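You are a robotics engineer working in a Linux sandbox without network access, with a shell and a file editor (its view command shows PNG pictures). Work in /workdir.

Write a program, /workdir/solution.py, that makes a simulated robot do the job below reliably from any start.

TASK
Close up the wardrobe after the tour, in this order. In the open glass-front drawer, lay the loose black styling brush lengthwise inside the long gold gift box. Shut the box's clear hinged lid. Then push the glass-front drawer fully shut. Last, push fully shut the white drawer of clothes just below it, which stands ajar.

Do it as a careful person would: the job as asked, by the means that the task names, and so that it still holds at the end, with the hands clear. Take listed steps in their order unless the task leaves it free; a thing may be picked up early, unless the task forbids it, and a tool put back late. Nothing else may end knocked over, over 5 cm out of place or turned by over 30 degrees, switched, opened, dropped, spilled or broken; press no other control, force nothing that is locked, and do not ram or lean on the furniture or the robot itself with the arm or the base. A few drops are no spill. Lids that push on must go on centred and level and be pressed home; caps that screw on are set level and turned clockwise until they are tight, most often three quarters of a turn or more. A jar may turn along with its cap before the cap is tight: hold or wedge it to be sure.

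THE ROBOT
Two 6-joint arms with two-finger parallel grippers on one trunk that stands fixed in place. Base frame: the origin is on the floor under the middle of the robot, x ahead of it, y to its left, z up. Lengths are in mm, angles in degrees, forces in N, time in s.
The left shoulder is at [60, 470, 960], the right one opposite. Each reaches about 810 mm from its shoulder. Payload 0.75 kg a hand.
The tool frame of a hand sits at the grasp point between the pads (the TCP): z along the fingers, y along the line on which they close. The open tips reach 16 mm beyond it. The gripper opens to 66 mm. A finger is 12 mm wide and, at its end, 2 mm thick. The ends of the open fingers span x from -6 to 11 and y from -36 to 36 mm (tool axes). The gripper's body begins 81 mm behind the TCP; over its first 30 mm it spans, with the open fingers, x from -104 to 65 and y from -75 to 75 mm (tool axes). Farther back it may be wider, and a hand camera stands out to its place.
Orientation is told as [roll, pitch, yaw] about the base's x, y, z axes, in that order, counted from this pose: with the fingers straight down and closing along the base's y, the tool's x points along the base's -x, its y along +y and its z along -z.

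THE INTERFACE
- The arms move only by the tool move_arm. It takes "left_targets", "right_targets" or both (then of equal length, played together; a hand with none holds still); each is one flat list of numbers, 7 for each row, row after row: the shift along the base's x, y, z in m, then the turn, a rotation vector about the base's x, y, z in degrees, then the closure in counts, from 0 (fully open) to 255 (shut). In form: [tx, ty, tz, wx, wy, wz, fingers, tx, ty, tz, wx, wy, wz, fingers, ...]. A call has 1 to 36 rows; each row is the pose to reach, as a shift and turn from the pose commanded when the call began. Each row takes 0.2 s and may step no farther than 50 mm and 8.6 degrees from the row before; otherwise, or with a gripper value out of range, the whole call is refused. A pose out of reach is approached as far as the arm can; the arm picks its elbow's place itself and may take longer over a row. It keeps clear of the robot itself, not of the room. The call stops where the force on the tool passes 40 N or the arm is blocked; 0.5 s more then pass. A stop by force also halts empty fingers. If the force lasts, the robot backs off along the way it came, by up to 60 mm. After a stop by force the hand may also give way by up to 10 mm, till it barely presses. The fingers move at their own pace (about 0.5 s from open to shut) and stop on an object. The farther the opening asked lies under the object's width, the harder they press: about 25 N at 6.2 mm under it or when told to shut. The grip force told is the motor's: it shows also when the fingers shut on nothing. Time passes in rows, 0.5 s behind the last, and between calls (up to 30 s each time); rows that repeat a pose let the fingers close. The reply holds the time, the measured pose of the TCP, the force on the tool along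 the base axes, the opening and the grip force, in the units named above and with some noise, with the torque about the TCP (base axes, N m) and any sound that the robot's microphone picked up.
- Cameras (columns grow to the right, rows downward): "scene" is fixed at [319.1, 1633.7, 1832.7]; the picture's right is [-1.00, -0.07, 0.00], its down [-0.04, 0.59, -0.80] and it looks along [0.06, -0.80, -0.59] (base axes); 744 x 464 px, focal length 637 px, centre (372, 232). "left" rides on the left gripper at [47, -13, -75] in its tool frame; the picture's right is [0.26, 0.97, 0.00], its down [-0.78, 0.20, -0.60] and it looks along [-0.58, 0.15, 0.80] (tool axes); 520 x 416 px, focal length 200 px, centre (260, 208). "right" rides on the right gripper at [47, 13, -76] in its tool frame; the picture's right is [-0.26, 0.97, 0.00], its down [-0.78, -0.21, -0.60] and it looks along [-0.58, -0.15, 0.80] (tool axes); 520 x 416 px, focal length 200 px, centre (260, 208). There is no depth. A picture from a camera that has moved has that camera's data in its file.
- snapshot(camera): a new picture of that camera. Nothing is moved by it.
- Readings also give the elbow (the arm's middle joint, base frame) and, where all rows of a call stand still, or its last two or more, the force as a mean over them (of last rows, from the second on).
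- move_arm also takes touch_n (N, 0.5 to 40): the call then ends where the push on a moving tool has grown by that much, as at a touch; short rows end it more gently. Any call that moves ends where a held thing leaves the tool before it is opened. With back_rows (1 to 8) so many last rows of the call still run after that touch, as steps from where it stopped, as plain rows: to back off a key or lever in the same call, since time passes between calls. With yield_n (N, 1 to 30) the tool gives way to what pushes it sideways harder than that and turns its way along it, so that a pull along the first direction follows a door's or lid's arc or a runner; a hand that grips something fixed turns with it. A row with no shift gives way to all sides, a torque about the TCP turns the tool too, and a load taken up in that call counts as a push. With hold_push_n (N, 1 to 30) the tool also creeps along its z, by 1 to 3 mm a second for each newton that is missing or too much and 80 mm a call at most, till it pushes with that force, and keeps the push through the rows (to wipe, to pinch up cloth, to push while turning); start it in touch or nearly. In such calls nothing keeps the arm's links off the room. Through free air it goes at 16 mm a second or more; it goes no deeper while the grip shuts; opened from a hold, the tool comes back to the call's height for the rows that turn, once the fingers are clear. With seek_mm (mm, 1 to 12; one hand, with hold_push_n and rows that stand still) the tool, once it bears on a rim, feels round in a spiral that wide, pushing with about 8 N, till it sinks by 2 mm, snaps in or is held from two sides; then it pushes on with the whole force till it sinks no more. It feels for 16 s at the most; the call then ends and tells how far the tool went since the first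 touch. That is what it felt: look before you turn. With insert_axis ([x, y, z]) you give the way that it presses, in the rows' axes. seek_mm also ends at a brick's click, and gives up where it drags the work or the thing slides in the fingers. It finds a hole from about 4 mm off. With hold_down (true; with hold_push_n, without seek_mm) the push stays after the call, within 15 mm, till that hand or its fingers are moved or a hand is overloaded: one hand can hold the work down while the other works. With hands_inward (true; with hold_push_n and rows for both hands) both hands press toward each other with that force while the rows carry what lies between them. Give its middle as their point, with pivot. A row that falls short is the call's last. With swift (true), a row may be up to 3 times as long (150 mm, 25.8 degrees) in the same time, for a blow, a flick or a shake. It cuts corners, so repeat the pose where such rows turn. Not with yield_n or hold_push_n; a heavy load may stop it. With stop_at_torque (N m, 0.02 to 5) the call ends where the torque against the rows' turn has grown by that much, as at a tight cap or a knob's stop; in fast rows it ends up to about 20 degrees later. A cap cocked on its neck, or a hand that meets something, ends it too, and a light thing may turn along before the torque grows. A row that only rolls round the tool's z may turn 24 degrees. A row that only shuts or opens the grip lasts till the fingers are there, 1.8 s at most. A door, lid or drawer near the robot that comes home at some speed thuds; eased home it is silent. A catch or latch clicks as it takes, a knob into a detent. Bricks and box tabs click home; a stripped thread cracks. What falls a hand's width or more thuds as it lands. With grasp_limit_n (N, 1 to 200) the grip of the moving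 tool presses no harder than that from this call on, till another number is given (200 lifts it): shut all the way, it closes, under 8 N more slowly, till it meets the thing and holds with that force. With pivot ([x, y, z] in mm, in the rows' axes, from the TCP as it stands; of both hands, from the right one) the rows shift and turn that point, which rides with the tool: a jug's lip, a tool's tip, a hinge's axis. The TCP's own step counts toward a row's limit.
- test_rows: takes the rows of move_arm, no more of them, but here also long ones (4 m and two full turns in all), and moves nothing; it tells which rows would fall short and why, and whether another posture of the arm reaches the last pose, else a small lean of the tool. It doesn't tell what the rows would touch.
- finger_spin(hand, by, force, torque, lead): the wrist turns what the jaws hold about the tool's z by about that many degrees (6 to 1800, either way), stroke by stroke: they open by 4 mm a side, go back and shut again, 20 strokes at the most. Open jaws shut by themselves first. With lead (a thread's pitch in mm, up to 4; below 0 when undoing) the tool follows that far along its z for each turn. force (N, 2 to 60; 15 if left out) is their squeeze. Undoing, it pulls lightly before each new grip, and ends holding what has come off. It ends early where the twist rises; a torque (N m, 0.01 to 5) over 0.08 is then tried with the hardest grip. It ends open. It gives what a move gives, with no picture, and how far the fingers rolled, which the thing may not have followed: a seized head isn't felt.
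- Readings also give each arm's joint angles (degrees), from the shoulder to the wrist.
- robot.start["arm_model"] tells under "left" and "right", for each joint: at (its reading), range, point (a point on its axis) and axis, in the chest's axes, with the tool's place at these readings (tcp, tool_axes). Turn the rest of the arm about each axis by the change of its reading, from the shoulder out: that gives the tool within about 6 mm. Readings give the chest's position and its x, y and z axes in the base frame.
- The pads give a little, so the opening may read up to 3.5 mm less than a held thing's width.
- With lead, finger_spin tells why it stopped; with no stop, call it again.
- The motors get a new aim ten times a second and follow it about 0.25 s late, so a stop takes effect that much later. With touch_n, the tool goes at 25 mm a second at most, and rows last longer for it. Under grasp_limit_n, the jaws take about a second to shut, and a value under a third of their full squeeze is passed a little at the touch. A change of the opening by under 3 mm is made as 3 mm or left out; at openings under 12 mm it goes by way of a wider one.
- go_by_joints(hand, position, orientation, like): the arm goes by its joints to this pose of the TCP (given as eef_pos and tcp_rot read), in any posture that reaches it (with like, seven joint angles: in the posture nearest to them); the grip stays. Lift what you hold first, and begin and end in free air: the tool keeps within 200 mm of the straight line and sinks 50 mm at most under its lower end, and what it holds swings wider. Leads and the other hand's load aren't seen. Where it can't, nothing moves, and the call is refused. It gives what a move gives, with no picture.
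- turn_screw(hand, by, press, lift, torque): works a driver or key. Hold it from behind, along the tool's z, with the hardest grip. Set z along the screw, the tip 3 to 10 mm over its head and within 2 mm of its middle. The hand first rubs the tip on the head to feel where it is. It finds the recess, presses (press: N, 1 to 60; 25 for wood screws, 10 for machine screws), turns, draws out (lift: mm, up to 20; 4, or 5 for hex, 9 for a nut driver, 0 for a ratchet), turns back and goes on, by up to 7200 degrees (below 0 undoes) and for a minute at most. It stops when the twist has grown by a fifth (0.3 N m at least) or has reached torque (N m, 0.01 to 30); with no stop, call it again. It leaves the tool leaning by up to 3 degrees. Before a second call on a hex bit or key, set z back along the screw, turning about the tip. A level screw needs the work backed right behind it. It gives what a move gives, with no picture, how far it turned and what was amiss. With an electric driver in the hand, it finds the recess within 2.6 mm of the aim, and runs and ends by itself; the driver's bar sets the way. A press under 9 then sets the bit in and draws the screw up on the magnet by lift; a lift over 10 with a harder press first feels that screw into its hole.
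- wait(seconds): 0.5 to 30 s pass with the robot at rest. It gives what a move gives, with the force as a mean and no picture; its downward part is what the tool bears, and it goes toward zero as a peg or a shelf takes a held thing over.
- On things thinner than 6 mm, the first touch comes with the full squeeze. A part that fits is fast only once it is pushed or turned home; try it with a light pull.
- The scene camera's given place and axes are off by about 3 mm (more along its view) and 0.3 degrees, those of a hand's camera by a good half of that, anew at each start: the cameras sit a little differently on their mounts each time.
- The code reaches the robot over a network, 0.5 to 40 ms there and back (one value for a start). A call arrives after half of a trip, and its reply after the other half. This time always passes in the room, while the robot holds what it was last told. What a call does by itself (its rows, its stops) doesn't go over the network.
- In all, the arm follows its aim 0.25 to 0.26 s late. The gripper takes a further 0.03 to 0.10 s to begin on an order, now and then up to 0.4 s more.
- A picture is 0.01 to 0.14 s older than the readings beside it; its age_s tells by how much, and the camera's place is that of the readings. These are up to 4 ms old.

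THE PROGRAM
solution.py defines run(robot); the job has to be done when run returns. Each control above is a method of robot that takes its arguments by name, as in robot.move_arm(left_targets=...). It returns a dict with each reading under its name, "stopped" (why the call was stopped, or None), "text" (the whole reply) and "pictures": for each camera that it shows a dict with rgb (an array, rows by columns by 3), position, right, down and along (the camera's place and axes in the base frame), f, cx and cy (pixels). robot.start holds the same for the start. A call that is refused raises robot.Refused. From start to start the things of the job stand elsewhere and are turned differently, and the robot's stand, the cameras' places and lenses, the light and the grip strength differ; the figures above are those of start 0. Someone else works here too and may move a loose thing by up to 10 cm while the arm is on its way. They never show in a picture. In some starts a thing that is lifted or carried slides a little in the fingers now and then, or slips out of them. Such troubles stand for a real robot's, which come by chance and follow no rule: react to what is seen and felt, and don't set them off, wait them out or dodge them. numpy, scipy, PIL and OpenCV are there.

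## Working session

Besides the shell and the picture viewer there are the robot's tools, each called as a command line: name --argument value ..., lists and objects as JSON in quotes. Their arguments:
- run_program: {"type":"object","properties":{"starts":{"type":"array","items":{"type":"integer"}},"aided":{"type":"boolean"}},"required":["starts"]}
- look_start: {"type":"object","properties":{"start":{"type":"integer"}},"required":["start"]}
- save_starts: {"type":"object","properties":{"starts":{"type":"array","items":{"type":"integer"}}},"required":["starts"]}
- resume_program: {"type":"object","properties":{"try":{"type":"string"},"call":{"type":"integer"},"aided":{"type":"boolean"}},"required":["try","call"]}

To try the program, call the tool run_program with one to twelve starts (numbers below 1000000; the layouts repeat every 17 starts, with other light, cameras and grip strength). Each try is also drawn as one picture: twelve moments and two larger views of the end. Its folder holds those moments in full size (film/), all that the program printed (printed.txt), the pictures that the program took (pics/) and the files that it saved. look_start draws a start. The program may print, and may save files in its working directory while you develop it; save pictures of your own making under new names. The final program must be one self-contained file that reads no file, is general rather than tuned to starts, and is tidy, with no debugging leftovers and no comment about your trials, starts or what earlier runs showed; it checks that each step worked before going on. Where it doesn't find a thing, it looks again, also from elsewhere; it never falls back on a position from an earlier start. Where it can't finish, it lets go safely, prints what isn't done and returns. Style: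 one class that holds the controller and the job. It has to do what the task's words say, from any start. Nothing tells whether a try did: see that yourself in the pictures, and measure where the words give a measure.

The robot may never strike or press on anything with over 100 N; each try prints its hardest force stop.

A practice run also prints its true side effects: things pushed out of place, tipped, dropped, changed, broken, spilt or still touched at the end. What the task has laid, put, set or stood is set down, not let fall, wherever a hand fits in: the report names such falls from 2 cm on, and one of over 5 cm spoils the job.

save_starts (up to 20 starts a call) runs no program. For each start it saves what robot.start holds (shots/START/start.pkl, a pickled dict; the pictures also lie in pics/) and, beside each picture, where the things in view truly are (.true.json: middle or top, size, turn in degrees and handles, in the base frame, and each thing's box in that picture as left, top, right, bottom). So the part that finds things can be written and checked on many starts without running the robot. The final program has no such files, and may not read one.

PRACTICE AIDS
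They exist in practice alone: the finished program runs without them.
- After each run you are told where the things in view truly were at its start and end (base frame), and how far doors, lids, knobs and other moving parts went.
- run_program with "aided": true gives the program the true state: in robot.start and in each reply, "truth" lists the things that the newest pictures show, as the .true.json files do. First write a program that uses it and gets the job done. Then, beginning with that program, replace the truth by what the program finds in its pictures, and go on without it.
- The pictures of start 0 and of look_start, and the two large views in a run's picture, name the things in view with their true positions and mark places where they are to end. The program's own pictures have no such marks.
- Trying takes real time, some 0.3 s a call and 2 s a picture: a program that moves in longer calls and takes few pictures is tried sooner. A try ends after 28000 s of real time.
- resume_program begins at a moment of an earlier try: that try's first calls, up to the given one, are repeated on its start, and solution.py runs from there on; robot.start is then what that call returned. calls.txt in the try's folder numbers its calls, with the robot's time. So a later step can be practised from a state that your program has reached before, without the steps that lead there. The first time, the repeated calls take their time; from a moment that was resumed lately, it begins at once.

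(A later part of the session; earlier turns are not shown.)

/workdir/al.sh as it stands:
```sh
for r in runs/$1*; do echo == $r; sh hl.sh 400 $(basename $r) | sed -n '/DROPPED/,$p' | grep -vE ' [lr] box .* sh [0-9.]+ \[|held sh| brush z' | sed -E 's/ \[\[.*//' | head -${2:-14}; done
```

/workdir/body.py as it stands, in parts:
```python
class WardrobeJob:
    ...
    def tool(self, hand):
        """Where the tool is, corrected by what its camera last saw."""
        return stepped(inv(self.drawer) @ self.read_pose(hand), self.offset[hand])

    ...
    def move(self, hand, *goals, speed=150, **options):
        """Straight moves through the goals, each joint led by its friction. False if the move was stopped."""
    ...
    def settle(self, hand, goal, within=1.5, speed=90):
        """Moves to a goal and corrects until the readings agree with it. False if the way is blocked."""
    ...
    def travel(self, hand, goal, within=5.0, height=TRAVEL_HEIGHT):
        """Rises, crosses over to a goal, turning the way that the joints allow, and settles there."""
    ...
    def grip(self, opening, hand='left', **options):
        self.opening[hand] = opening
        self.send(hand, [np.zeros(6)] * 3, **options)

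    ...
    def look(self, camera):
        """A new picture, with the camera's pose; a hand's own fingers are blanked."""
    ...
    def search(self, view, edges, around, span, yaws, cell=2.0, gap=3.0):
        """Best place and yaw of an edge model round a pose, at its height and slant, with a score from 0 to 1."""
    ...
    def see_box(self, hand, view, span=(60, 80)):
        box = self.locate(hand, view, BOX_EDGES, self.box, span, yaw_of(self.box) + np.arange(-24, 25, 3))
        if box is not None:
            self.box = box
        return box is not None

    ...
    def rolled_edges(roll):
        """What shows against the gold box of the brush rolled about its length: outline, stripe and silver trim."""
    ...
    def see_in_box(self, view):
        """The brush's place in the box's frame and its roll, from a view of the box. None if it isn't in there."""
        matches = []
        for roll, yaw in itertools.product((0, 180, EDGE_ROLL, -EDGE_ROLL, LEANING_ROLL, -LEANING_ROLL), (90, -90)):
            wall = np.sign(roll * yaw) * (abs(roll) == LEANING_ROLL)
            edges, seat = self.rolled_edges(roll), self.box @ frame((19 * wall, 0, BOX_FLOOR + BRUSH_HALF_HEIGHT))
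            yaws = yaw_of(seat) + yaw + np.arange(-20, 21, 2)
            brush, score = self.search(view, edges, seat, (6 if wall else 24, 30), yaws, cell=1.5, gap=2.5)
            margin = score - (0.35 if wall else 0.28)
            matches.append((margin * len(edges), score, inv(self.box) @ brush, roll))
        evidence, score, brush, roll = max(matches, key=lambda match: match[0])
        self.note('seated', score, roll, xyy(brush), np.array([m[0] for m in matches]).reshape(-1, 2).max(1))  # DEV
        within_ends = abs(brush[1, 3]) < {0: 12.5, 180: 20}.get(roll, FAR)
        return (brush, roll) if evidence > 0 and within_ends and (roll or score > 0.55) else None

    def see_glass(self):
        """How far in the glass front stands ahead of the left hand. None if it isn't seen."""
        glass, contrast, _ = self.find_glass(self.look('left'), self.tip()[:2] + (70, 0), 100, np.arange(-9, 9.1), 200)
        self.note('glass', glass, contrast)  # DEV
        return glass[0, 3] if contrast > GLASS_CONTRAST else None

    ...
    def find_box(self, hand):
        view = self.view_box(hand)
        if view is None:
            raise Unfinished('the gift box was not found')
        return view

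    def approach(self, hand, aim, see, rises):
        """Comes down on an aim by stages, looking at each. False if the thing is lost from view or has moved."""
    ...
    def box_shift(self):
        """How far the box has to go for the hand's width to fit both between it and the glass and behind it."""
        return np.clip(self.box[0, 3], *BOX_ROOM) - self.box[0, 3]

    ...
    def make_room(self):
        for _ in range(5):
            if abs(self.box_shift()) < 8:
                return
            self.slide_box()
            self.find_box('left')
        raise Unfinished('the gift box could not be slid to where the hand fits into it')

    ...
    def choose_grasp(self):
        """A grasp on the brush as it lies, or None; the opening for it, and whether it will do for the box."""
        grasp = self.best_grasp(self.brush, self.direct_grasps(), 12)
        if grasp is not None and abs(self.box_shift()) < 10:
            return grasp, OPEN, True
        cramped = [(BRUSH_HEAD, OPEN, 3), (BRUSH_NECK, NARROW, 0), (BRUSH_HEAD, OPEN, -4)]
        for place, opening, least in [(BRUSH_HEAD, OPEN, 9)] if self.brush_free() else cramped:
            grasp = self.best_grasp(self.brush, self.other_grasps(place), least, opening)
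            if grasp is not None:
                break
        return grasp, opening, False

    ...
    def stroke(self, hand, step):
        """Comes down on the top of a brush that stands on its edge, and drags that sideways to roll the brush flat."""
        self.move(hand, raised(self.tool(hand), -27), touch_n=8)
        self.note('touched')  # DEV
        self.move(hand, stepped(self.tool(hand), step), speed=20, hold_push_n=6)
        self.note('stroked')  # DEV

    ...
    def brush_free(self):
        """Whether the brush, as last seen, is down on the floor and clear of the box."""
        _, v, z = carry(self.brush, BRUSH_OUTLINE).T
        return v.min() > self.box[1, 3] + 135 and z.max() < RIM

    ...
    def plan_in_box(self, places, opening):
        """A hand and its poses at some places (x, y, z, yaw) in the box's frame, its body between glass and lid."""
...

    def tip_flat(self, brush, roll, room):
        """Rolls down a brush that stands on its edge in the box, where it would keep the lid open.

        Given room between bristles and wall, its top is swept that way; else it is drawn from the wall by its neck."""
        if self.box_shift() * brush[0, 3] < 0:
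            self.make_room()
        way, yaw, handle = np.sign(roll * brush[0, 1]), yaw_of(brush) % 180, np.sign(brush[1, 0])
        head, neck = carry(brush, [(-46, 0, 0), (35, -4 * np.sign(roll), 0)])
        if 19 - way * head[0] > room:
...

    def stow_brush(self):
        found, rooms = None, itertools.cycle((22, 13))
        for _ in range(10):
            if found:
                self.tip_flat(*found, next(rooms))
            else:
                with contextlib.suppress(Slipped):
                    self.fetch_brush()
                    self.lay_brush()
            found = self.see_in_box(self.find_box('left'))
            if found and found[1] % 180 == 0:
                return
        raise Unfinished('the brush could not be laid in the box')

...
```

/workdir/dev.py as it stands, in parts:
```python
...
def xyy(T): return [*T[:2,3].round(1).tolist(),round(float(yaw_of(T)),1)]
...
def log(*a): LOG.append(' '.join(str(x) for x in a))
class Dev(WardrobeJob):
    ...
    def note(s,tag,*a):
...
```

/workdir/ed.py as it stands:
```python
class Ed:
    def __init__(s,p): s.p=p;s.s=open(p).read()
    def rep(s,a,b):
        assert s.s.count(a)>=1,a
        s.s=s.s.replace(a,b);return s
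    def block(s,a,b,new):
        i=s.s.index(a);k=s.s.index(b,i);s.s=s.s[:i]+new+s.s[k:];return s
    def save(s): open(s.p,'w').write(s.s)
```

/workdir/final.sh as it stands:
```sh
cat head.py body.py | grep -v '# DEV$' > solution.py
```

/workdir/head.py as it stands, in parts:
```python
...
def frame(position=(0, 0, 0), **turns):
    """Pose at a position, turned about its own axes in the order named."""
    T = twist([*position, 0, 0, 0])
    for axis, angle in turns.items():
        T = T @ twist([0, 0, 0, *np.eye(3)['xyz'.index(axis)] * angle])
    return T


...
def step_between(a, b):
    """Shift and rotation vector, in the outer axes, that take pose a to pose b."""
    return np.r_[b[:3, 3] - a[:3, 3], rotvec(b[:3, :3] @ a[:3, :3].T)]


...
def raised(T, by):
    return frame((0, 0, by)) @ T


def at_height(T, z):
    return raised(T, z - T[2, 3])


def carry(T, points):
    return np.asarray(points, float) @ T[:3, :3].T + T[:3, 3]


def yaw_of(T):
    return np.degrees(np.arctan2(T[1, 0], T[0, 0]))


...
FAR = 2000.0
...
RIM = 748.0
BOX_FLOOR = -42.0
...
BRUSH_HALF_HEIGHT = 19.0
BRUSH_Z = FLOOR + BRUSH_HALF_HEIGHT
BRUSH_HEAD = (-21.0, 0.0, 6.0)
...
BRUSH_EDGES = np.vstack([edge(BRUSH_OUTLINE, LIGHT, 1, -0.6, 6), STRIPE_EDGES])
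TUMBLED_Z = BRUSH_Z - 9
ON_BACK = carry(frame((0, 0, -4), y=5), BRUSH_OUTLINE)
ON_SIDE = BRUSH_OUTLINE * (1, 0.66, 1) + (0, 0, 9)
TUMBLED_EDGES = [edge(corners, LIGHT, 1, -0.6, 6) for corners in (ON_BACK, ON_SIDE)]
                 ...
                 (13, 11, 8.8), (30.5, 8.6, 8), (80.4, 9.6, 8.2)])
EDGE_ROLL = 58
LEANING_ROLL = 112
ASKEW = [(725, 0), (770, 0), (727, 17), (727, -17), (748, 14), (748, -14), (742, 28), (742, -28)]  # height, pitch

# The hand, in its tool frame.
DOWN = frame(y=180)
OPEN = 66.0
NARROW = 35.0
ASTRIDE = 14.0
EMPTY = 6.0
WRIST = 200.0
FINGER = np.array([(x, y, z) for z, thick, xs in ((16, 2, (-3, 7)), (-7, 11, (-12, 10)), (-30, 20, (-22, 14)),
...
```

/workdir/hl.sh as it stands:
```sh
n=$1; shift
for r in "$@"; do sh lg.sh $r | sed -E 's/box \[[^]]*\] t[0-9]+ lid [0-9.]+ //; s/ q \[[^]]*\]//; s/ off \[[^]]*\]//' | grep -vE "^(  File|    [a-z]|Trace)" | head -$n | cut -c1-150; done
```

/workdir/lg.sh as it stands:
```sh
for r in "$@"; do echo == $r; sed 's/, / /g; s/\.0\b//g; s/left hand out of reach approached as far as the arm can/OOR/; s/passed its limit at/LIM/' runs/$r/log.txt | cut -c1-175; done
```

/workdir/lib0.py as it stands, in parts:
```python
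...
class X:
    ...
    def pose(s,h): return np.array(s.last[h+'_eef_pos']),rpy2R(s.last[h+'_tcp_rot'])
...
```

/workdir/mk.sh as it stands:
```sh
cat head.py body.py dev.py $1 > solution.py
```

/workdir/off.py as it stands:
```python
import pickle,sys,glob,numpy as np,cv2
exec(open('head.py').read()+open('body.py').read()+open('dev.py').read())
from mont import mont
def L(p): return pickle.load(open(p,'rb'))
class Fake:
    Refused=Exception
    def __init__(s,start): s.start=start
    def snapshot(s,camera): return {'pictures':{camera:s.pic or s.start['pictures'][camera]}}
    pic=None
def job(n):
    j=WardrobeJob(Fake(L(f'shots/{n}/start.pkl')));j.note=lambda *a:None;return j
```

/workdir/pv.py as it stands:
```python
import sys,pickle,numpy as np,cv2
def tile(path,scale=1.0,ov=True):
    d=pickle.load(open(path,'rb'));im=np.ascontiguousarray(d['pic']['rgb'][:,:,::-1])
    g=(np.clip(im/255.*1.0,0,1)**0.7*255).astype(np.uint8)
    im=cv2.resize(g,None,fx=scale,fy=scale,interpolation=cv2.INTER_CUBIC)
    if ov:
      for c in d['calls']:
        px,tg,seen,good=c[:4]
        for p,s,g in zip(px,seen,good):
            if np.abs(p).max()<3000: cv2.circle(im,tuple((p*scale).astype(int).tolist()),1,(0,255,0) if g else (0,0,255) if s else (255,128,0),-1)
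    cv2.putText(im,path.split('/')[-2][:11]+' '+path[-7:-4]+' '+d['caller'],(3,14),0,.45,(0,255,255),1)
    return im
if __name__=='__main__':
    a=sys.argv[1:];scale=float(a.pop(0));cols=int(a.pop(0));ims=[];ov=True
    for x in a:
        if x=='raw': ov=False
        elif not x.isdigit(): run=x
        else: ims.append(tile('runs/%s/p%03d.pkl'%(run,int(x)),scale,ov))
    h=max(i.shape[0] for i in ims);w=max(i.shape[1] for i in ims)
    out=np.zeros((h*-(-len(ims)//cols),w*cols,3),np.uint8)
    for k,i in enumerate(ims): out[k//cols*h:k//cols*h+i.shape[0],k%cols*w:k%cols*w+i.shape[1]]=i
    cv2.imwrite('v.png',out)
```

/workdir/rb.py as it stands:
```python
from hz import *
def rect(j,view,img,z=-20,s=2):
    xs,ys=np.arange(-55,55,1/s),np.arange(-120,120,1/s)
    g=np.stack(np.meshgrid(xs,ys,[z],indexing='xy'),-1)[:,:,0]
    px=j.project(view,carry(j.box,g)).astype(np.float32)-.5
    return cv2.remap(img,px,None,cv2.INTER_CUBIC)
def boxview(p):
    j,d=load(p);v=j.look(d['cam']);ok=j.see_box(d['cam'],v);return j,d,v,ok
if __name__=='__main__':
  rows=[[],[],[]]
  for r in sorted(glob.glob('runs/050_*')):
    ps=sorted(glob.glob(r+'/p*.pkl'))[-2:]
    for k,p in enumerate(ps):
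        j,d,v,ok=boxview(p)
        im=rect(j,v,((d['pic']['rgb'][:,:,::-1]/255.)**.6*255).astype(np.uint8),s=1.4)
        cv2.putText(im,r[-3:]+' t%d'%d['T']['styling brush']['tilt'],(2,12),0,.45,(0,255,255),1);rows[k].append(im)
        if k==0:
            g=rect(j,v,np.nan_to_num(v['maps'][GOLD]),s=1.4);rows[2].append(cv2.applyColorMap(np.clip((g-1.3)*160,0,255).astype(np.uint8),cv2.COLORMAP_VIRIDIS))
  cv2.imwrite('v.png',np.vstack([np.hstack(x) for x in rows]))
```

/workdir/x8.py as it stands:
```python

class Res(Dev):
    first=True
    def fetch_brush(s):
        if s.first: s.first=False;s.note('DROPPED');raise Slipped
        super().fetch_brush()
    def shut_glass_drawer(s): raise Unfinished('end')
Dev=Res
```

```bash
cd /workdir && sh hl.sh 20 067_start318; python - <<'E'
from hz import *
d=L('runs/067_start318/p003.pkl')
for k,t in d['T'].items():
    c=carry(inv(d['TD']),t['centre'])
    if 0<c[0]<330 and 680<c[2]<800: print(k,c.round(),t.get('size'),round(t['yaw']-yaw_of(d['TD'])) if 'yaw' in t else '')
E
```

```text
== 067_start318
  2 l box z864 sc 0.77 gl 0.075 sh 0.94 [89.1 -334 1.1] true [91.1 -332.2 -0.4] ends 17
  > DROPPED 100 [98.2 -300.7 864.7] F [-11.3 14.9 -0.1] w 65.7 brush [164.1 118.1 83.6 702] t174
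  3 l box z868 sc 0.79 gl 0.078 sh 0.92 [89.2 -334.6 1.5] true [91.1 -332.2 -0.4] ends 15
SEATED sc 0.12 roll 180 [-15.4 -14.6 -104] [-54 -12 -26 -30 -15 -14]
LIE 0.59 0.52
  4 l brush z880 sc 0.82 gl 0.051 sh 0.97 [159.4 93.4 88.8] true [164.1 118.1 83.6] z 696 p 0 r -0 tz 702 t174
styling brush [164. 118. 702.] [198.0, 58.0, 38.0] 84
gift box [  91. -332.  717.] [218.0, 94.0, 62.0] -90
gift box lid [ 169. -335.  786.] None 
glass-front drawer [282.  -0. 709.] None 
mascara tube [  64. -206.  694.] [17.0, 85.0, 17.0] -89
headphones [ 325. -345.  722.] [165.0, 183.0, 73.0] -90
battery case [ 240. -135.  728.] [240.0, 100.0, 85.0] -89
```

resume_program --try "066_start313" --call 53 --aided true

```text
start 313: the program ran to its end; ended at 159 s after 79 calls; force stops 0; side effects: none; picture: runs/068_start313/film.png
truly, at the start (base frame, mm): styling brush middle [298.0, 311.0, 705.0], turned 121.0 degrees; gift box middle [336.0, -88.0, 717.0], turned -84.0 degrees; gift box lid middle [399.0, -82.0, 794.0], turned to 110.0 degrees (shut 0.0, open 130.0); glass-front drawer middle [517.0, 268.0, 709.0], slid to 360.0 (shut 0.0, open 420.0); mascara tube middle [324.0, 39.0, 694.0], turned -83.0 degrees; battery case middle [490.0, 129.0, 728.0], turned -83.0 degrees; headphones middle [598.0, -70.0, 722.0], turned -84.0 degrees; microphone case middle [496.0, 477.0, 781.0], turned -80.0 degrees
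truly, at the end (base frame, mm): styling brush middle [391.0, -84.0, 725.0], turned -80.0 degrees; gift box middle [371.0, -83.0, 717.0], turned -85.0 degrees; gift box lid middle [371.0, -84.0, 749.0], turned to -0.0 degrees (shut 0.0, open 130.0); glass-front drawer middle [517.0, 268.0, 709.0], slid to 359.9 (shut 0.0, open 420.0); mascara tube middle [324.0, 39.0, 694.0], turned -83.0 degrees; headphones middle [598.0, -70.0, 722.0], turned -84.0 degrees; battery case middle [490.0, 129.0, 728.0], turned -83.0 degrees; microphone case middle [496.0, 477.0, 781.0], turned -80.0 degrees; filter wallet middle [260.0, 614.0, 689.0], turned -84.0 degrees; power bank middle [352.0, 669.0, 728.0], turned -84.0 degrees; ring light case middle [565.0, 490.0, 723.0], turned -84.0 degrees; plug charger middle [716.0, 39.0, 698.0], turned -54.0 degrees
truly, parts that move: gift box lid turns from 0 (shut) to 130 (open) degrees: 110 at the start, -0 to 130 on the way, -0 at the end; glass-front drawer slides from 0 (shut) to 420 (open) mm: 360 at the start, 359.9 to 360 on the way, 359.9 at the end
Stopped: end. Not done: shutting the glass-front drawer, shutting the white drawer.
```

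```bash
cd /workdir && sh al.sh 068 30
```

```text
== runs/068_start313
  > DROPPED 79.2 [96.7 -269 880.3] F [2 -3.3 6.3] w 65.9 brush [93 -334.8 -84.5 730] t58
SEATED sc 0.61 roll 58 [-6 -1.6 -84] [10 12 60 6 -4 -6]
SEATED sc 0.66 roll 58 [-4.4 -3.1 -82] [13 11 68 7 -3 -3]
SEATED sc 0.65 roll 58 [-6 -0.1 -84] [12 9 66 6 -2 -2]
SEATED sc 0.66 roll 58 [-4.4 -3.1 -82] [11 10 68 6 -2 -4]
SEATED sc 0.66 roll 58 [-4.5 -1.6 -82] [12 9 69 5 -3 -2]
  > at brush left 14 127.3 [97.3 -290.3 786.2] F [5 -6.6 2.5] w 14.1 brush [93 -334.8 -84.5 730] t58
  !! 128.7 left [358.1 -46.1 773.3] [-1.2 2 -3.2] row 1 (left hand):  changed by as much as was asked []
  > touched 128.7 [96.8 -289.9 774.1] F [-1.2 2 -3.2] w 14.1 brush [92 -334.7 -84.5 730] t58
  > stroked 130.7 [127.2 -303.3 775.8] F [4.2 -6.3 3.3] w 14.1 brush [116.9 -336.5 -85.5 725] t0
SEATED sc 0.80 roll 0 [19.5 -2.7 -84] [120 32 -3 29 10 9]
  > arc 152 [72.9 -336.8 779.2] F [3.1 2.5 4.5] w 0 brush [117.1 -335.5 -86.5 725] t0
  > pressed 8 153.9 [71.5 -335.9 767.3] F [1.1 -0.8 14.4] w 0 brush [118.1 -335.6 -86.5 725] t0
  !! 155.9 right [342 -87.6 767.6] [4.4 -1.2 19.9]  ['heard: click']
  > pressed 15 155.9 [71.8 -335.6 765.6] F [4.4 -1.2 19.9] w 0 box [98.3 -332.4 -1.5] t0 lid -0 brush [118.1 -335.6 -86.5 725] t0
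```

```bash
cd /workdir && sh lg.sh 068_start313 | sed -n '4,26p' | cut -c1-140; python pv.py 0.8 3 068_start313 4 5 7
```

```text
  3 l box z874 sc 0.60 gl 0.056 sh 0.80 [96.6 -334.7 -0.8] true [97.3 -332.3 -1.5] off [-7.8 1.5 1.2 0.4 1.1 -1.3] ends 15
SEATED sc 0.61 roll 58 [-6 -1.6 -84] [10 12 60 6 -4 -6]
  4 l box z845 sc 0.28 gl 0.047 sh 0.71 [93.5 -334.8 1.2] true [97.3 -332.3 -1.5] off [6.7 -2.6 -2 -1.1 -1.9 -0.2] ends 0
  5 l box z789 sc 0.20 gl 0.000 sh 0.66 [117 -328.3 1.3] true [97.3 -332.3 -1.5] off [7 -4 0.6 -1.7 -2.1 -0.2] ends 0
  6 l box z874 sc 0.70 gl 0.056 sh 0.75 [97.6 -331.6 -1.8] true [97.3 -332.3 -1.5] off [-7.3 3.9 1 0.6 0.7 -2.3] ends 11
SEATED sc 0.66 roll 58 [-4.4 -3.1 -82] [13 11 68 7 -3 -3]
  7 l box z847 sc 0.28 gl 0.046 sh 0.71 [93.7 -332.3 1.2] true [97.3 -332.3 -1.5] off [7.2 -0.7 0.5 -0.5 -2 -0.4] ends 1
  8 l box z788 sc 0.22 gl 0.004 sh 0.59 [117.7 -338.3 2] true [97.3 -332.3 -1.5] off [7.1 -0.8 0.4 -0.6 -2 -0.5] ends 0
  9 l box z879 sc 0.61 gl 0.057 sh 0.72 [99 -338.3 -1.4] true [97.3 -332.3 -1.5] off [-6.4 -0.3 1.7 -0.2 0.7 -1.8] ends 10
SEATED sc 0.65 roll 58 [-6 -0.1 -84] [12 9 66 6 -2 -2]
 10 l box z847 sc 0.28 gl 0.046 sh 0.71 [95 -338.1 1.3] true [97.3 -332.3 -1.5] off [7.9 -1.8 -0.5 -0.7 -2.2 -0.2] ends 1
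 11 l box z788 sc 0.23 gl 0.000 sh 0.62 [117.9 -329.9 1.2] true [97.3 -332.3 -1.5] off [8 -2.8 0 -1.1 -2.2 -0.2] ends 0
 12 l box z880 sc 0.72 gl 0.056 sh 0.79 [97.8 -332.8 -1.2] true [97.3 -332.3 -1.5] off [-7.1 3.1 1.2 0.4 0.8 -1.7] ends 15
SEATED sc 0.66 roll 58 [-4.4 -3.1 -82] [11 10 68 6 -2 -4]
 13 l box z846 sc 0.28 gl 0.048 sh 0.69 [94 -330.7 0.8] true [97.3 -332.3 -1.5] off [7.6 -7.4 0.8 -2.4 -2.1 -0] ends 1
 14 l box z787 sc 0.24 gl 0.004 sh 0.66 [117.8 -332.7 1.5] true [97.3 -332.3 -1.5] off [7.6 -7.5 0.6 -2.5 -2 0] ends 0
 15 l box z881 sc 0.72 gl 0.058 sh 0.74 [98.4 -334.8 -1.6] true [97.3 -332.3 -1.5] off [-7 1.9 1.5 0.1 0.5 -2.1] ends 11
SEATED sc 0.66 roll 58 [-4.5 -1.6 -82] [12 9 69 5 -3 -2]
 16 l box z856 sc 0.29 gl 0.048 sh 0.72 [104.1 -334.7 0.1] true [97.3 -332.3 -1.5] off [-3.5 -2.7 7.5 -1.2 0.8 -0.7] ends 0
 17 l box z781 sc 0.33 gl 0.000 sh 0.73 [104.2 -334.6 -0] true [97.3 -332.3 -1.5] off [-2.6 1.4 0.8 0.8 0.5 -0.4] ends 1
  > at brush left 14 127.3 [97.3 -290.3 786.2] F [5 -6.6 2.5] w 14.1 q [51 18 48] box [97.3 -332.3 -1.5] t0 lid 110 brush [93 -334.8 -84.5 7
  !! 128.7 left [358.1 -46.1 773.3] [-1.2 2 -3.2] row 1 (left hand):  changed by as much as was asked []
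  > touched 128.7 [96.8 -289.9 774.1] F [-1.2 2 -3.2] w 14.1 q [52 19 47] box [97.3 -332.3 -1.5] t0 lid 110.2 brush [92 -334.7 -84.5 730] t5
```

View /workdir/v.png

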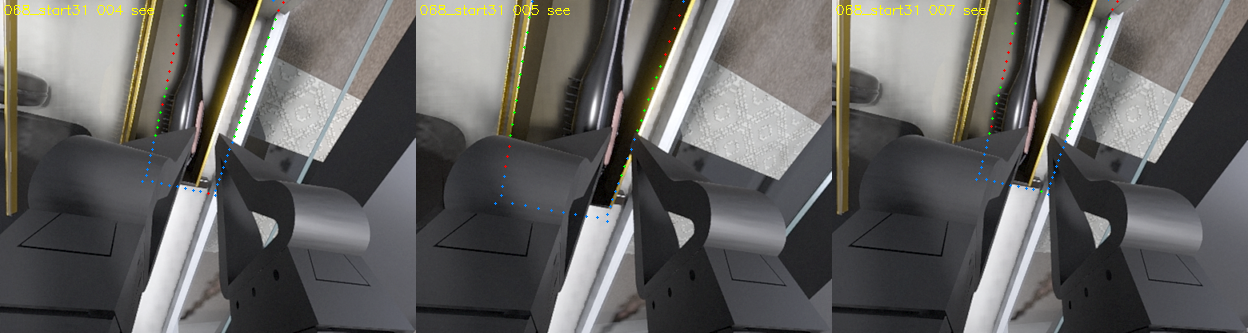

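```bash
cd /workdir && python - <<'E'
from ed import Ed
e=Ed('body.py')
e.rep("""        for place, opening, least in [(BRUSH_HEAD, OPEN, 9)] if self.brush_free() else cramped:
""","""        on_floor = [(BRUSH_HEAD, OPEN, 9)] + [(TUMBLED_NECK, NARROW, 0)] * bool(self.tumbled)
        for place, opening, least in on_floor if self.brush_free() else cramped:
""")
e.block("    def tip_flat(self","    def stow_brush(self):",'''    def reach_into_box(self, hand, pose, opening):
        """Takes a hand to a pose in the box's frame, sighting the box on the way. False if it doesn't get there."""
        def aim():
            return self.box @ pose

        def see():
            return self.see_box(hand, self.look(hand), (14, 10))

        if hand != 'left':
            self.find_box(hand)
        offset = self.offset[hand]
        self.travel(hand, at_height(aim(), RIM + 115), within=10, height=RIM + 110)
        self.offset[hand] = offset
        if not self.approach(hand, aim, see, [100 - pose[2, 3]]):
            return False
        self.opening[hand] = opening
        return self.approach(hand, aim, see, [40 - pose[2, 3]]) and self.settle(hand, aim(), within=3, speed=40)

    def tip_flat(self, brush, roll, room):
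        """Rolls down a brush that stands on its edge in the box, where it would keep the lid open.

        Given room between bristles and wall, it is stroked that way; else it is drawn from the wall by its neck."""
        if self.box_shift() * brush[0, 3] < 0:
            self.make_room()
        way, yaw, handle = np.sign(roll * brush[0, 1]), yaw_of(brush) % 180, np.sign(brush[1, 0])
        head, neck = carry(brush, [(-46, 0, 0), (35, -4 * np.sign(roll), 0)])
        if 19 - way * head[0] > room:
            top = head[0] + way * (73 - abs(roll)) / 3
            hand, start, end = self.plan_in_box([(top + way * by, head[1], 36, yaw) for by in (0, 26)], ASTRIDE)
            if self.reach_into_box(hand, start, ASTRIDE):
                self.note('at top %s' % hand)  # DEV
                self.stroke(hand, step_between(start, end))
        else:
            places = [(neck[0], neck[1], -8, yaw), (-17 * way, 35 * handle, -6, 90 - 5 * way * handle)]
            hand, start, end = self.plan_in_box(places, ROUND_NECK)
            if self.reach_into_box(hand, start, ROUND_NECK):
                self.note('at neck %s' % hand)  # DEV
                self.grip(0, hand, grasp_limit_n=12)
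                self.move(hand, self.box @ end, speed=25)
                self.note('swung')  # DEV
                self.grip(ROUND_NECK, hand, grasp_limit_n=200)
        self.move(hand, raised(self.tool(hand), 60), speed=60)

''')
e.save()
Ed('head.py').rep("ASTRIDE = 14.0\n","ROUND_NECK = 28.0\nASTRIDE = 14.0\n").rep("TUMBLED_Z = BRUSH_Z - 9\n","TUMBLED_Z = BRUSH_Z - 9\nTUMBLED_NECK = (22.0, 0.0, 2.0)\n").save()
E
sh mk.sh x8.py; cat cl.py | head -20
```

```text
from rb import *
from multiprocessing import Pool
def one(p):
  try:
    d=L(p)
    if d['cam']!='left' or d['caller'] not in('look_from','view_box') or d['TD'] is None or 'styling brush' not in d['T']: return
    j,d=load(p)
    if abs(j.tool('left')[1,3]-j.box[1,3]-40)>45: return
    j,d,v,ok=boxview(p)
    if not ok: return
    t=time.time()
    seat=raised(j.box,BOX_FLOOR+BRUSH_HALF_HEIGHT);res=[]
    for roll in ROLLS:
        e=j.rolled_edges(roll)
        P,sc=j.search(v,e,raised(seat,5*(roll%180!=0)),(24,16),yaw_of(j.box)+np.r_[70:111:2,250:291:2],cell=1.5,gap=2.5)
        res.append((sc,len(e),xyy(inv(j.box)@P)))
    B=inv(d['box'])@d['brush']
    return dict(p=p,name=d['name'],true=xyy(B),z=B[2,3]+748,tilt=d['T']['styling brush']['tilt'],res=res,t=time.time()-t)
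  except Exception as ex: return None
if __name__=='__main__':
```

resume_program --try "066_start318" --call 67 --aided true

```text
start 318: the program ran to its end; ended at 288 s after 142 calls; force stops 0; side effects: none; picture: runs/069_start318/film.png
truly, at the start (base frame, mm): styling brush middle [356.0, 277.0, 705.0], turned 105.0 degrees; gift box middle [325.0, -131.0, 717.0], turned -88.0 degrees; gift box lid middle [389.0, -129.0, 794.0], turned to 110.0 degrees (shut 0.0, open 130.0); glass-front drawer middle [531.0, 212.0, 709.0], slid to 360.0 (shut 0.0, open 420.0); microphone case middle [525.0, 421.0, 781.0], turned -84.0 degrees; mascara tube middle [322.0, -3.0, 694.0], turned -87.0 degrees; battery case middle [494.0, 75.0, 728.0], turned -87.0 degrees; memory card case middle [397.0, 486.0, 708.0], turned -88.0 degrees; headphones middle [588.0, -131.0, 722.0], turned -88.0 degrees
truly, at the end (base frame, mm): styling brush middle [352.0, -124.0, 722.0], turned -91.0 degrees; gift box middle [346.0, -127.0, 717.0], turned -87.0 degrees; gift box lid middle [345.0, -128.0, 749.0], turned to -0.0 degrees (shut 0.0, open 130.0); glass-front drawer middle [531.0, 212.0, 709.0], slid to 360.0 (shut 0.0, open 420.0); mascara tube middle [322.0, -3.0, 694.0], turned -87.0 degrees; headphones middle [588.0, -131.0, 722.0], turned -88.0 degrees; battery case middle [494.0, 75.0, 728.0], turned -87.0 degrees; microphone case middle [525.0, 421.0, 781.0], turned -84.0 degrees; memory card case middle [397.0, 486.0, 708.0], turned -88.0 degrees; ring light case middle [595.0, 429.0, 723.0], turned -88.0 degrees; plug charger middle [714.0, -31.0, 698.0], turned -58.0 degrees
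truly, parts that move: gift box lid turns from 0 (shut) to 130 (open) degrees: 110 at the start, -0 to 130 on the way, -0 at the end; glass-front drawer slides from 0 (shut) to 420 (open) mm: 360 at the start, 360 to 360 on the way, 360 at the end; sweater drawer slides from 0 (shut) to 420 (open) mm: 90 at the start, 90 to 90 on the way, 90 at the end
Stopped: end. Not done: shutting the glass-front drawer, shutting the white drawer.
```

resume_program --try "066_start313" --call 53 --aided true

```text
start 313: the program ran to its end; ended at 119 s after 37 calls; force stops 0; side effects: none; picture: runs/070_start313/film.png
truly, at the start (base frame, mm): styling brush middle [298.0, 311.0, 705.0], turned 121.0 degrees; gift box middle [336.0, -88.0, 717.0], turned -84.0 degrees; gift box lid middle [399.0, -82.0, 794.0], turned to 110.0 degrees (shut 0.0, open 130.0); glass-front drawer middle [517.0, 268.0, 709.0], slid to 360.0 (shut 0.0, open 420.0); mascara tube middle [324.0, 39.0, 694.0], turned -83.0 degrees; battery case middle [490.0, 129.0, 728.0], turned -83.0 degrees; headphones middle [598.0, -70.0, 722.0], turned -84.0 degrees; microphone case middle [496.0, 477.0, 781.0], turned -80.0 degrees
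truly, at the end (base frame, mm): styling brush middle [391.0, -84.0, 725.0], turned -79.0 degrees; gift box middle [371.0, -83.0, 717.0], turned -86.0 degrees; gift box lid middle [370.0, -84.0, 749.0], turned to -0.0 degrees (shut 0.0, open 130.0); glass-front drawer middle [517.0, 268.0, 709.0], slid to 360.0 (shut 0.0, open 420.0); mascara tube middle [324.0, 39.0, 694.0], turned -83.0 degrees; headphones middle [598.0, -70.0, 722.0], turned -84.0 degrees; battery case middle [490.0, 129.0, 728.0], turned -83.0 degrees; microphone case middle [496.0, 477.0, 781.0], turned -80.0 degrees; filter wallet middle [260.0, 614.0, 689.0], turned -84.0 degrees; power bank middle [352.0, 669.0, 728.0], turned -84.0 degrees; ring light case middle [565.0, 490.0, 723.0], turned -84.0 degrees; plug charger middle [716.0, 39.0, 698.0], turned -54.0 degrees
truly, parts that move: gift box lid turns from 0 (shut) to 130 (open) degrees: 110 at the start, -0 to 112.3 on the way, -0 at the end; glass-front drawer slides from 0 (shut) to 420 (open) mm: 360 at the start, 360 to 360 on the way, 360 at the end
Stopped: end. Not done: shutting the glass-front drawer, shutting the white drawer.
```

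resume_program --try "066_start314" --call 59 --aided true

```text
start 314: the program ran to its end; ended at 169 s after 61 calls; force stops 0; side effects: none; picture: runs/071_start314/film.png
truly, at the start (base frame, mm): styling brush middle [322.0, 278.0, 705.0], turned -94.0 degrees; gift box middle [326.0, -100.0, 717.0], turned -88.0 degrees; gift box lid middle [389.0, -98.0, 794.0], turned to 110.0 degrees (shut 0.0, open 130.0); glass-front drawer middle [531.0, 243.0, 709.0], slid to 360.0 (shut 0.0, open 420.0); microphone case middle [524.0, 453.0, 781.0], turned -84.0 degrees; mascara tube middle [323.0, 27.0, 694.0], turned -87.0 degrees; headphones middle [589.0, -100.0, 722.0], turned -88.0 degrees; battery case middle [494.0, 106.0, 728.0], turned -87.0 degrees; rolled socks middle [791.0, 304.0, 905.0], turned -59.0 degrees; ring light case middle [594.0, 461.0, 723.0], turned -88.0 degrees; memory card case middle [396.0, 517.0, 708.0], turned -88.0 degrees; rolled socks middle [787.0, 414.0, 905.0], turned -66.0 degrees; camera middle [658.0, 148.0, 730.0], turned -78.0 degrees
truly, at the end (base frame, mm): styling brush middle [356.0, -105.0, 725.0], turned -86.0 degrees; gift box middle [358.0, -98.0, 717.0], turned -88.0 degrees; gift box lid middle [357.0, -100.0, 749.0], turned to -0.0 degrees (shut 0.0, open 130.0); glass-front drawer middle [531.0, 243.0, 709.0], slid to 360.0 (shut 0.0, open 420.0); mascara tube middle [323.0, 27.0, 694.0], turned -87.0 degrees; headphones middle [589.0, -100.0, 722.0], turned -88.0 degrees; battery case middle [494.0, 106.0, 728.0], turned -87.0 degrees; microphone case middle [524.0, 453.0, 781.0], turned -84.0 degrees; memory card case middle [396.0, 517.0, 708.0], turned -88.0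 degrees; ring light case middle [594.0, 461.0, 723.0], turned -88.0 degrees; camera middle [658.0, 148.0, 730.0], turned -78.0 degrees
truly, parts that move: gift box lid turns from 0 (shut) to 130 (open) degrees: 110 at the start, -0 to 130 on the way, -0 at the end; glass-front drawer slides from 0 (shut) to 420 (open) mm: 360 at the start, 360 to 360 on the way, 360 at the end
Stopped: end. Not done: shutting the glass-front drawer, shutting the white drawer.
```

```bash
cd /workdir && sh al.sh 069 50; sh al.sh 070 6; sh al.sh 071 9
```

```text
== runs/069_start318
  > DROPPED 99.9 [97.7 -300.4 865.1] F [-10.4 14.2 -0.4] w 65.7 brush [164.1 118.1 83.6 702] t174
SEATED sc 0.12 roll 180 [-22.1 18.5 -92] [-52 -12 -30 -28 -15 -15]
LIE 0.61 0.53
PLAN direct False end -1 x 23 tilt -6 lean -15 room 1
  > before grip 120.9 [158.7 120.4 704.7] F [-13.3 6.1 9.7] w 34.4 brush [163.1 117.1 87.6 702] t174
  > lifted 124.8 [156.5 120.7 731.4] F [9.9 -3.9 -9.7] w 11.2 brush [165.9 112 83.6 716] t107
SEATED sc 0.13 roll 180 [-15.4 -13 -102] [-51 -11 -32 -25 -14 -14]
PLAN direct True end 1 x -26 tilt 25 lean -0 room 16
PLAN direct False end -1 x -18 tilt 12 lean -0 room 16
  > before grip 160.7 [96.5 91 709.1] F [-5.2 0.6 5.1] w 66 brush [125.1 117.7 67.6 702] t175
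  > lifted 164.7 [93.9 93.1 734.6] F [9.6 -4.7 -11.7] w 53.9 brush [119.3 123 66.6 727] t175
  > released 170.1 [98.6 39.2 709.2] F [1.6 -1.2 2.7] w 65.7 brush [115.9 67.1 83.6 702] t174
LIE 0.65 0.62
PLAN direct True end 1 x -26 tilt 25 lean 6 room 12
  > before grip 193.8 [89.2 32.8 707.5] F [-8.4 9.1 4.9] w 65.7 brush [115.9 67.1 83.6 702] t174
  > lifted 198 [88.5 34.2 732.5] F [8 -8.5 -9.3] w 53.3 brush [112.1 70.2 83.6 702] t173
SEATED sc 0.12 roll 180 [-17.3 -28 -104] [-54 -12 -28 -30 -15 -15]
LIE 0.67 0.63
PLAN direct True end 1 x -26 tilt 30 lean 6 room 12
  > before grip 232.1 [96.7 31.9 705.9] F [-7.9 8.5 7.6] w 66 brush [123 67.8 78.6 702] t174
  > lifted 236.1 [95.3 34.8 729.5] F [7.8 -8.9 -12.3] w 51.8 brush [120.1 71.9 78.6 728] t175
  > lay 258.3 [86.3 -302.2 740.7] F [-2.8 6.3 -5.8] w 50.2 brush [85.1 -331 -89.4 738] t153
  > released 259.4 [84.8 -303 741.8] F [-3.4 3.9 -5.1] w 57 brush [87.2 -328.1 -93.4 722] t176
SEATED sc 0.59 roll 180 [3.1 2.9 -94] [-8 23 -18 -9 -11 -9]
  > arc 280.7 [61.2 -339.6 776] F [3 2.6 4.6] w 0 brush [89.2 -328.1 -93.4 722] t174
  > pressed 8 282.7 [60.2 -339 771.3] F [2.7 -0.3 14.2] w 0 brush [89.2 -328.1 -93.4 722] t174
  !! 284.6 right [326.5 -131 763.1] [2.3 -2.1 18.2]  ['heard: click']
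  > pressed 15 284.6 [60.1 -339.4 768.9] F [2.3 -2.1 18.2] w 0 box [83.1 -330.9 0.6] t0 lid -0 brush [89.2 -328.1 -93.4 722] t174
== runs/070_start313
  > DROPPED 79.2 [92.1 -270.9 880.9] F [0.9 -3.1 5.7] w 65.9 brush [93 -334.8 -84.5 730] t58
SEATED sc 0.63 roll 58 [-6 -0.1 -84] [12 12 62 4 -5 -4]
  > at top left 87.4 [89.8 -289 783.5] F [2.2 -5.1 4.7] w 13.9 brush [93 -334.8 -84.5 730] t58
  !! 88.5 left [359 -43.2 773] [3.9 -5.5 -4.7] row 1 (left hand):  changed by as much as was asked []
  > touched 88.5 [89.4 -287.3 773.4] F [3.9 -5.5 -4.7] w 13.9 brush [92 -334.7 -84.5 730] t58
  > stroked 90.4 [118.6 -299.3 774.3] F [4.2 -3.5 3.2] w 13.9 brush [117.1 -335.5 -84.5 725] t0
== runs/071_start314
  > DROPPED 73 [98.8 -314.6 884.2] F [3 -3.7 6.4] w 65.9 brush [105.9 -333.3 -92.6 730] t58
SEATED sc 0.63 roll 58 [7.5 -1.4 -92] [9 13 63 15 -10 -9]
  > at neck right 96.1 [99.6 -363.8 738.8] F [-9 -12.4 5.3] w 28.1 brush [105.9 -333.3 -92.6 730] t58
  > swung 99.8 [80.5 -366.5 743.2] F [-11.1 -12.8 3.7] w 12.9 brush [81.7 -336.2 -84.6 734] t56
SEATED sc 0.70 roll 58 [-19.4 -4.9 -84] [-28 10 74 12 20 2]
  > at top right 131.3 [76.2 -281.8 784.7] F [-13.9 -20 2.7] w 14.4 brush [78.6 -338 -85.6 728] t65
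  !! 132.7 right [338.5 -49.3 776] [0.2 0.9 0.5] row 1 (right hand):  changed by as much as was aske []
  > touched 132.7 [77 -280.7 778.9] F [0.2 0.9 0.5] w 14.4 brush [79.6 -338.1 -85.6 728] t63
  > stroked 134.7 [99.9 -283.5 764.1] F [7.7 13.4 -1.1] w 14.4 brush [93.6 -339.7 -88.6 725] t0
```

```bash
cd /workdir && cat > cl4.py <<'E'
from rb import *
from multiprocessing import Pool
import re,os
def cands():
    for lg in sorted(glob.glob('runs/0[5-9]*/log.txt')+glob.glob('runs/1*/log.txt')):
        prev=None
        for l in open(lg):
            if l.startswith('SEATED') and prev: yield lg[:-7]+'p%03d.pkl'%prev
            m=re.match(r' *(\d+) l box',l)
            if m: prev=int(m[1])
def one(p):
    j,d,v,ok=boxview(p)
    if not ok or d['brush'] is None: return
    N=[];j.note=lambda *a:N.append(a);f=j.see_in_box(v);B=inv(d['box'])@d['brush']
    return dict(p=p,name=d['name'],true=xyy(B),z=B[2,3]+748,tilt=d['T']['styling brush']['tilt'],f=f and f[1],n=N[-1][1:])
if __name__=='__main__':
    ps=sorted(set([r['p'] for r in L('cl.pkl')]+list(cands())))
    R=[r for r in Pool().map(one,ps,4) if r];G={};pickle.dump(R,open('cl4.pk','wb'))
    for r in R:
        x,y,a=r['true'];k='out' if abs(y)>215 else 'part' if abs(y)>14 or r['z']>738 else 'flat' if r['tilt']<8 else 'tilt' if r['tilt']<45 else 'other'
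        G.setdefault(k,[]).append(r)
    for k,v in G.items():
        want=lambda r:{'out':None,'part':None,'flat':0}.get(k,min((28,58,112,180),key=lambda a:abs(a-r['tilt'])))
        gap=lambda r:-r['n'][3].max() if k=='out' else min(np.diff(np.sort(r['n'][3]))[-1],r['n'][3].max())
        bad=[r for r in v if (r['f'] and abs(r['f']))!=want(r)]
        print(k,len(v),'bad',len(bad),'sc %.2f-%.2f'%(min(r['n'][0] for r in v),max(r['n'][0] for r in v)),'ymax',max(abs(r['n'][2][1]) for r in v))
        for r in bad[:8]+sorted(v,key=gap)[:3 if k in('other','tilt','part') else 1]: print('  ',r['name'],r['true'],r['tilt'],'->',r['f'],'%.2f'%r['n'][0],r['n'][2],r['n'][3].round().astype(int).tolist())
E
python - <<'E'
from ed import Ed
e=Ed('/workdir/body.py')
e.rep("itertools.product((0, 180, EDGE_ROLL, -EDGE_ROLL, LEANING_ROLL, -LEANING_ROLL), (90, -90))","itertools.product(ROLLS, (90, -90))").save()
Ed('/workdir/head.py').rep("EDGE_ROLL = 58\nLEANING_ROLL = 112\n","LEANING_ROLL = 112\nROLLS = [0, 180, 28, -28, 58, -58, LEANING_ROLL, -LEANING_ROLL]  # flat, on its back, propped, on its edge, leaning\n").save()
E
time python cl4.py
```

```text
out 119 bad 0 sc 0.04-0.29 ymax 30.0
   050_306_005 [-0.6, 374.4, -100.0] 0 -> None 0.29 [-20.6, -16.5, 94.0] [-50, -6, -35, -34, -32, -28, -6, -4]
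other 147 bad 4 sc 0.33-0.74 ymax 19.5
   052_304_029 [4.8, -7.2, -99.0] 174 -> -28 0.33 [3.1, -1.3, -98.0] [-23, 4, -18, 9, -15, -14, -8, -9]
   052_304_032 [4.8, -7.2, -99.0] 174 -> -28 0.33 [3.2, -2.8, -98.0] [-23, 4, -20, 9, -18, -13, -10, -9]
   052_304_038 [17.1, -5.7, -81.0] 174 -> -28 0.37 [12.7, -6.3, -82.0] [-18, 14, -9, 17, -17, -12, -4, 5]
   056_1001_006 [4.5, -6.4, -79.0] 106 -> 180 0.38 [1.5, -3.0, -80.0] [-27, 7, -14, -6, -9, -4, -2, -9]
   052_304_020 [2.5, -6.2, -86.0] 174 -> 180 0.42 [-0.0, -7.5, -86.0] [-20, 10, -11, 9, -19, -13, -10, -10]
   052_304_044 [17.1, -5.7, -81.0] 174 -> 180 0.49 [15.8, -7.5, -82.0] [-12, 15, -11, 14, -19, -13, -6, 3]
   069_318_028 [4.2, 2.8, -94.0] 174 -> 180 0.59 [3.1, 2.9, -94.0] [-8, 23, -3, 20, -18, -9, -11, -9]
flat 52 bad 0 sc 0.62-0.85 ymax 10.7
   052_307_019 [-19.6, -6.3, 95.0] 0 -> 0 0.63 [-19.6, -5.7, 94.0] [80, 24, 53, 63, 8, 44, 6, 1]
part 12 bad 1 sc 0.05-0.62 ymax 26.0
   039_25_003 [16.0, 27.5, -89.0] 20 -> 28 0.62 [21.9, 26.0, -92.0] [62, 4, 62, 54, 0, 12, -2, -2]
   040_8_034 [11.3, 214.7, -84.0] 0 -> None 0.05 [1.7, -12.0, -108.0] [-60, -17, -48, -48, -41, -36, -21, -20]
   038_8_021 [11.3, 179.7, -87.0] 18 -> None 0.07 [-12.9, -24.3, -108.0] [-57, -15, -43, -43, -31, -35, -16, -18]
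   043_207_030 [-4.5, 182.5, -85.0] 17 -> None 0.13 [-13.6, -19.4, -106.0] [-53, -11, -38, -39, -23, -25, -14, -14]
tilt 2 bad 0 sc 0.63-0.73 ymax 7.7
   051_306_049 [-12.2, -7.5, 93.0] 42 -> 28 0.73 [-7.3, -7.7, 92.0] [40, 19, 83, 15, 55, 12, 0, 6]
   066_314_022 [17.1, 2.4, -92.0] 28 -> 28 0.63 [16.4, 3.6, -92.0] [27, 12, 65, 16, 20, -3, 3, -3]
real	3m8.600s
user	6m6.732s
sys	0m4.342s
```

```bash
cd /workdir && python - <<'E'
from ed import Ed
e=Ed('/workdir/body.py')
e.block("        matches = []\n        for roll, yaw in","    def see_glass(self):","""        matches = []
        for (roll, chance, least, play), yaw in itertools.product(IN_BOX, (90, -90)):
            wall = np.sign(roll * yaw) * (90 < abs(roll) < 180)
            edges, seat = self.rolled_edges(roll), self.box @ frame((19 * wall, 0, BOX_FLOOR + BRUSH_HALF_HEIGHT))
            yaws = yaw_of(seat) + yaw + np.arange(-20, 21, 2)
            brush, score = self.search(view, edges, seat, (6 if wall else 24, 30), yaws, cell=1.5, gap=2.5)
            brush = inv(self.box) @ brush
            matches.append(((score - chance) * len(edges), score > least and abs(brush[1, 3]) < play, brush, roll))
        _, inside, brush, roll = max(matches, key=lambda match: match[0])
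        self.note('seated', inside, roll, xyy(brush), np.array([m[0] for m in matches]).reshape(-1, 2).max(1))  # DEV
        return (brush, roll) if inside else None

""").save()
Ed('/workdir/head.py').block("LEANING_ROLL = 112\n","ASKEW = ","").rep("""  # height, pitch
""","""  # height, pitch

# How the brush can lie in the box: its roll, the score of a chance match, the least score, its play lengthwise.
IN_BOX = [(0, 0.28, 0.55, 12.5),  # flat
          (180, 0.28, 0.28, 20),  # on its back
          *((roll, 0.4, 0.55, 12.5) for roll in (28, -28)),  # one side propped on a wall
          *((roll, 0.28, 0.28, FAR) for roll in (58, -58)),  # on its edge
          *((roll, 0.35, 0.35, FAR) for roll in (112, -112))]  # its back leaning on a wall
""").save()
E
time python cl4.py | cut -c1-150; sh mk.sh x8.py
```

```text
out 119 bad 0 sc 0.00-0.00 ymax 30.0
   050_306_005 [-0.6, 374.4, -100.0] 0 -> None 0.00 [-20.6, -16.5, 94.0] [-50, -6, -57, -57, -32, -28, -6, -4]
other 147 bad 1 sc 1.00-1.00 ymax 19.5
   056_1001_006 [4.5, -6.4, -79.0] 106 -> 180 1.00 [1.5, -3.0, -80.0] [-27, 7, -36, -29, -9, -4, -2, -9]
   052_304_032 [4.8, -7.2, -99.0] 174 -> 180 1.00 [3.4, -7.3, -98.0] [-23, 4, -42, -14, -18, -13, -10, -9]
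   049_1001_020 [-18.7, -7.4, -85.0] 112 -> 112 1.00 [-23.7, -16.4, -86.0] [-29, 6, -41, -37, -4, -24, 11, -5]
   052_304_029 [4.8, -7.2, -99.0] 174 -> 180 1.00 [6.1, -1.2, -98.0] [-23, 4, -40, -13, -15, -14, -8, -9]
flat 52 bad 0 sc 1.00-1.00 ymax 10.7
   052_307_019 [-19.6, -6.3, 95.0] 0 -> 0 1.00 [-19.6, -5.7, 94.0] [80, 24, 31, 41, 8, 44, 6, 1]
part 12 bad 0 sc 0.00-0.00 ymax 24.3
   040_8_034 [11.3, 214.7, -84.0] 0 -> None 0.00 [1.7, -12.0, -108.0] [-60, -17, -70, -70, -41, -36, -21, -20]
   038_8_021 [11.3, 179.7, -87.0] 18 -> None 0.00 [-12.9, -24.3, -108.0] [-57, -15, -65, -65, -31, -35, -16, -18]
   043_207_030 [-4.5, 182.5, -85.0] 17 -> None 0.00 [-13.6, -19.4, -106.0] [-53, -11, -60, -61, -23, -25, -14, -14]
tilt 2 bad 0 sc 1.00-1.00 ymax 7.7
   051_306_049 [-12.2, -7.5, 93.0] 42 -> 28 1.00 [-7.3, -7.7, 92.0] [40, 19, 61, -7, 55, 12, 0, 6]
   066_314_022 [17.1, 2.4, -92.0] 28 -> 28 1.00 [16.4, 3.6, -92.0] [27, 12, 43, -6, 20, -3, 3, -3]
real	2m57.620s
user	5m45.109s
sys	0m4.350s
```

resume_program --try "066_start314" --call 110 --aided true

```text
start 314: the program ran to its end; ended at 214 s after 40 calls; force stops 0; side effects: none; picture: runs/072_start314/film.png
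truly, at the start (base frame, mm): styling brush middle [322.0, 278.0, 705.0], turned -94.0 degrees; gift box middle [326.0, -100.0, 717.0], turned -88.0 degrees; gift box lid middle [389.0, -98.0, 794.0], turned to 110.0 degrees (shut 0.0, open 130.0); glass-front drawer middle [531.0, 243.0, 709.0], slid to 360.0 (shut 0.0, open 420.0); microphone case middle [524.0, 453.0, 781.0], turned -84.0 degrees; mascara tube middle [323.0, 27.0, 694.0], turned -87.0 degrees; headphones middle [589.0, -100.0, 722.0], turned -88.0 degrees; battery case middle [494.0, 106.0, 728.0], turned -87.0 degrees; rolled socks middle [791.0, 304.0, 905.0], turned -59.0 degrees; ring light case middle [594.0, 461.0, 723.0], turned -88.0 degrees; memory card case middle [396.0, 517.0, 708.0], turned -88.0 degrees; rolled socks middle [787.0, 414.0, 905.0], turned -66.0 degrees; camera middle [658.0, 148.0, 730.0], turned -78.0 degrees
truly, at the end (base frame, mm): styling brush middle [344.0, -101.0, 725.0], turned -85.0 degrees; gift box middle [358.0, -98.0, 717.0], turned -85.0 degrees; gift box lid middle [357.0, -99.0, 749.0], turned to -0.0 degrees (shut 0.0, open 130.0); glass-front drawer middle [534.0, 243.0, 709.0], slid to 356.7 (shut 0.0, open 420.0); mascara tube middle [326.0, 28.0, 694.0], turned -87.0 degrees; headphones middle [592.0, -100.0, 722.0], turned -88.0 degrees; battery case middle [498.0, 106.0, 728.0], turned -87.0 degrees; microphone case middle [528.0, 453.0, 781.0], turned -84.0 degrees; memory card case middle [400.0, 517.0, 708.0], turned -88.0 degrees; ring light case middle [597.0, 461.0, 723.0], turned -88.0 degrees; camera middle [661.0, 148.0, 730.0], turned -78.0 degrees
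truly, parts that move: gift box lid turns from 0 (shut) to 130 (open) degrees: 110 at the start, -0 to 130 on the way, -0 at the end; glass-front drawer slides from 0 (shut) to 420 (open) mm: 360 at the start, 356.7 to 360 on the way, 356.7 at the end; sweater drawer slides from 0 (shut) to 420 (open) mm: 90 at the start, 90 to 90 on the way, 90 at the end
Stopped: end. Not done: shutting the glass-front drawer, shutting the white drawer.
```

resume_program --try "049_start1001" --call 75 --aided true

```text
start 1001: the program ran to its end; ended at 135 s after 38 calls; force stops 0; side effects: none; picture: runs/073_start1001/film.png
truly, at the start (base frame, mm): styling brush middle [324.0, 340.0, 705.0], turned -87.0 degrees; gift box middle [341.0, -52.0, 717.0], turned -85.0 degrees; gift box lid middle [405.0, -48.0, 794.0], turned to 110.0 degrees (shut 0.0, open 130.0); glass-front drawer middle [529.0, 300.0, 709.0], slid to 360.0 (shut 0.0, open 420.0); mascara tube middle [332.0, 75.0, 694.0], turned -84.0 degrees; microphone case middle [512.0, 510.0, 781.0], turned -81.0 degrees; battery case middle [499.0, 162.0, 728.0], turned -84.0 degrees; headphones middle [604.0, -39.0, 722.0], turned -85.0 degrees
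truly, at the end (base frame, mm): styling brush middle [354.0, -59.0, 722.0], turned -77.0 degrees; gift box middle [351.0, -52.0, 717.0], turned -88.0 degrees; gift box lid middle [351.0, -53.0, 749.0], turned to -0.0 degrees (shut 0.0, open 130.0); glass-front drawer middle [529.0, 300.0, 709.0], slid to 360.0 (shut 0.0, open 420.0); mascara tube middle [332.0, 75.0, 694.0], turned -84.0 degrees; headphones middle [604.0, -39.0, 722.0], turned -85.0 degrees; battery case middle [499.0, 162.0, 728.0], turned -84.0 degrees; microphone case middle [512.0, 510.0, 781.0], turned -81.0 degrees; memory card case middle [381.0, 567.0, 708.0], turned -85.0 degrees; filter wallet middle [279.0, 651.0, 689.0], turned -85.0 degrees; power bank middle [372.0, 704.0, 728.0], turned -85.0 degrees; ring light case middle [581.0, 521.0, 723.0], turned -85.0 degrees; plug charger middle [724.0, 67.0, 698.0], turned -55.0 degrees
truly, parts that move: gift box lid turns from 0 (shut) to 130 (open) degrees: 110 at the start, -0 to 130 on the way, -0 at the end; glass-front drawer slides from 0 (shut) to 420 (open) mm: 360 at the start, 360 to 360 on the way, 360 at the end
Stopped: end. Not done: shutting the glass-front drawer, shutting the white drawer.
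```

```bash
cd /workdir && cp body.py body_v7b.py && cp head.py head_v7b.py && sh final.sh && cp solution.py final_v2.py && awk 'length>120' solution.py; python -m pyflakes solution.py 2>&1 | head; sh mk.sh
```

```text
python3.13: No module named pyflakes
```

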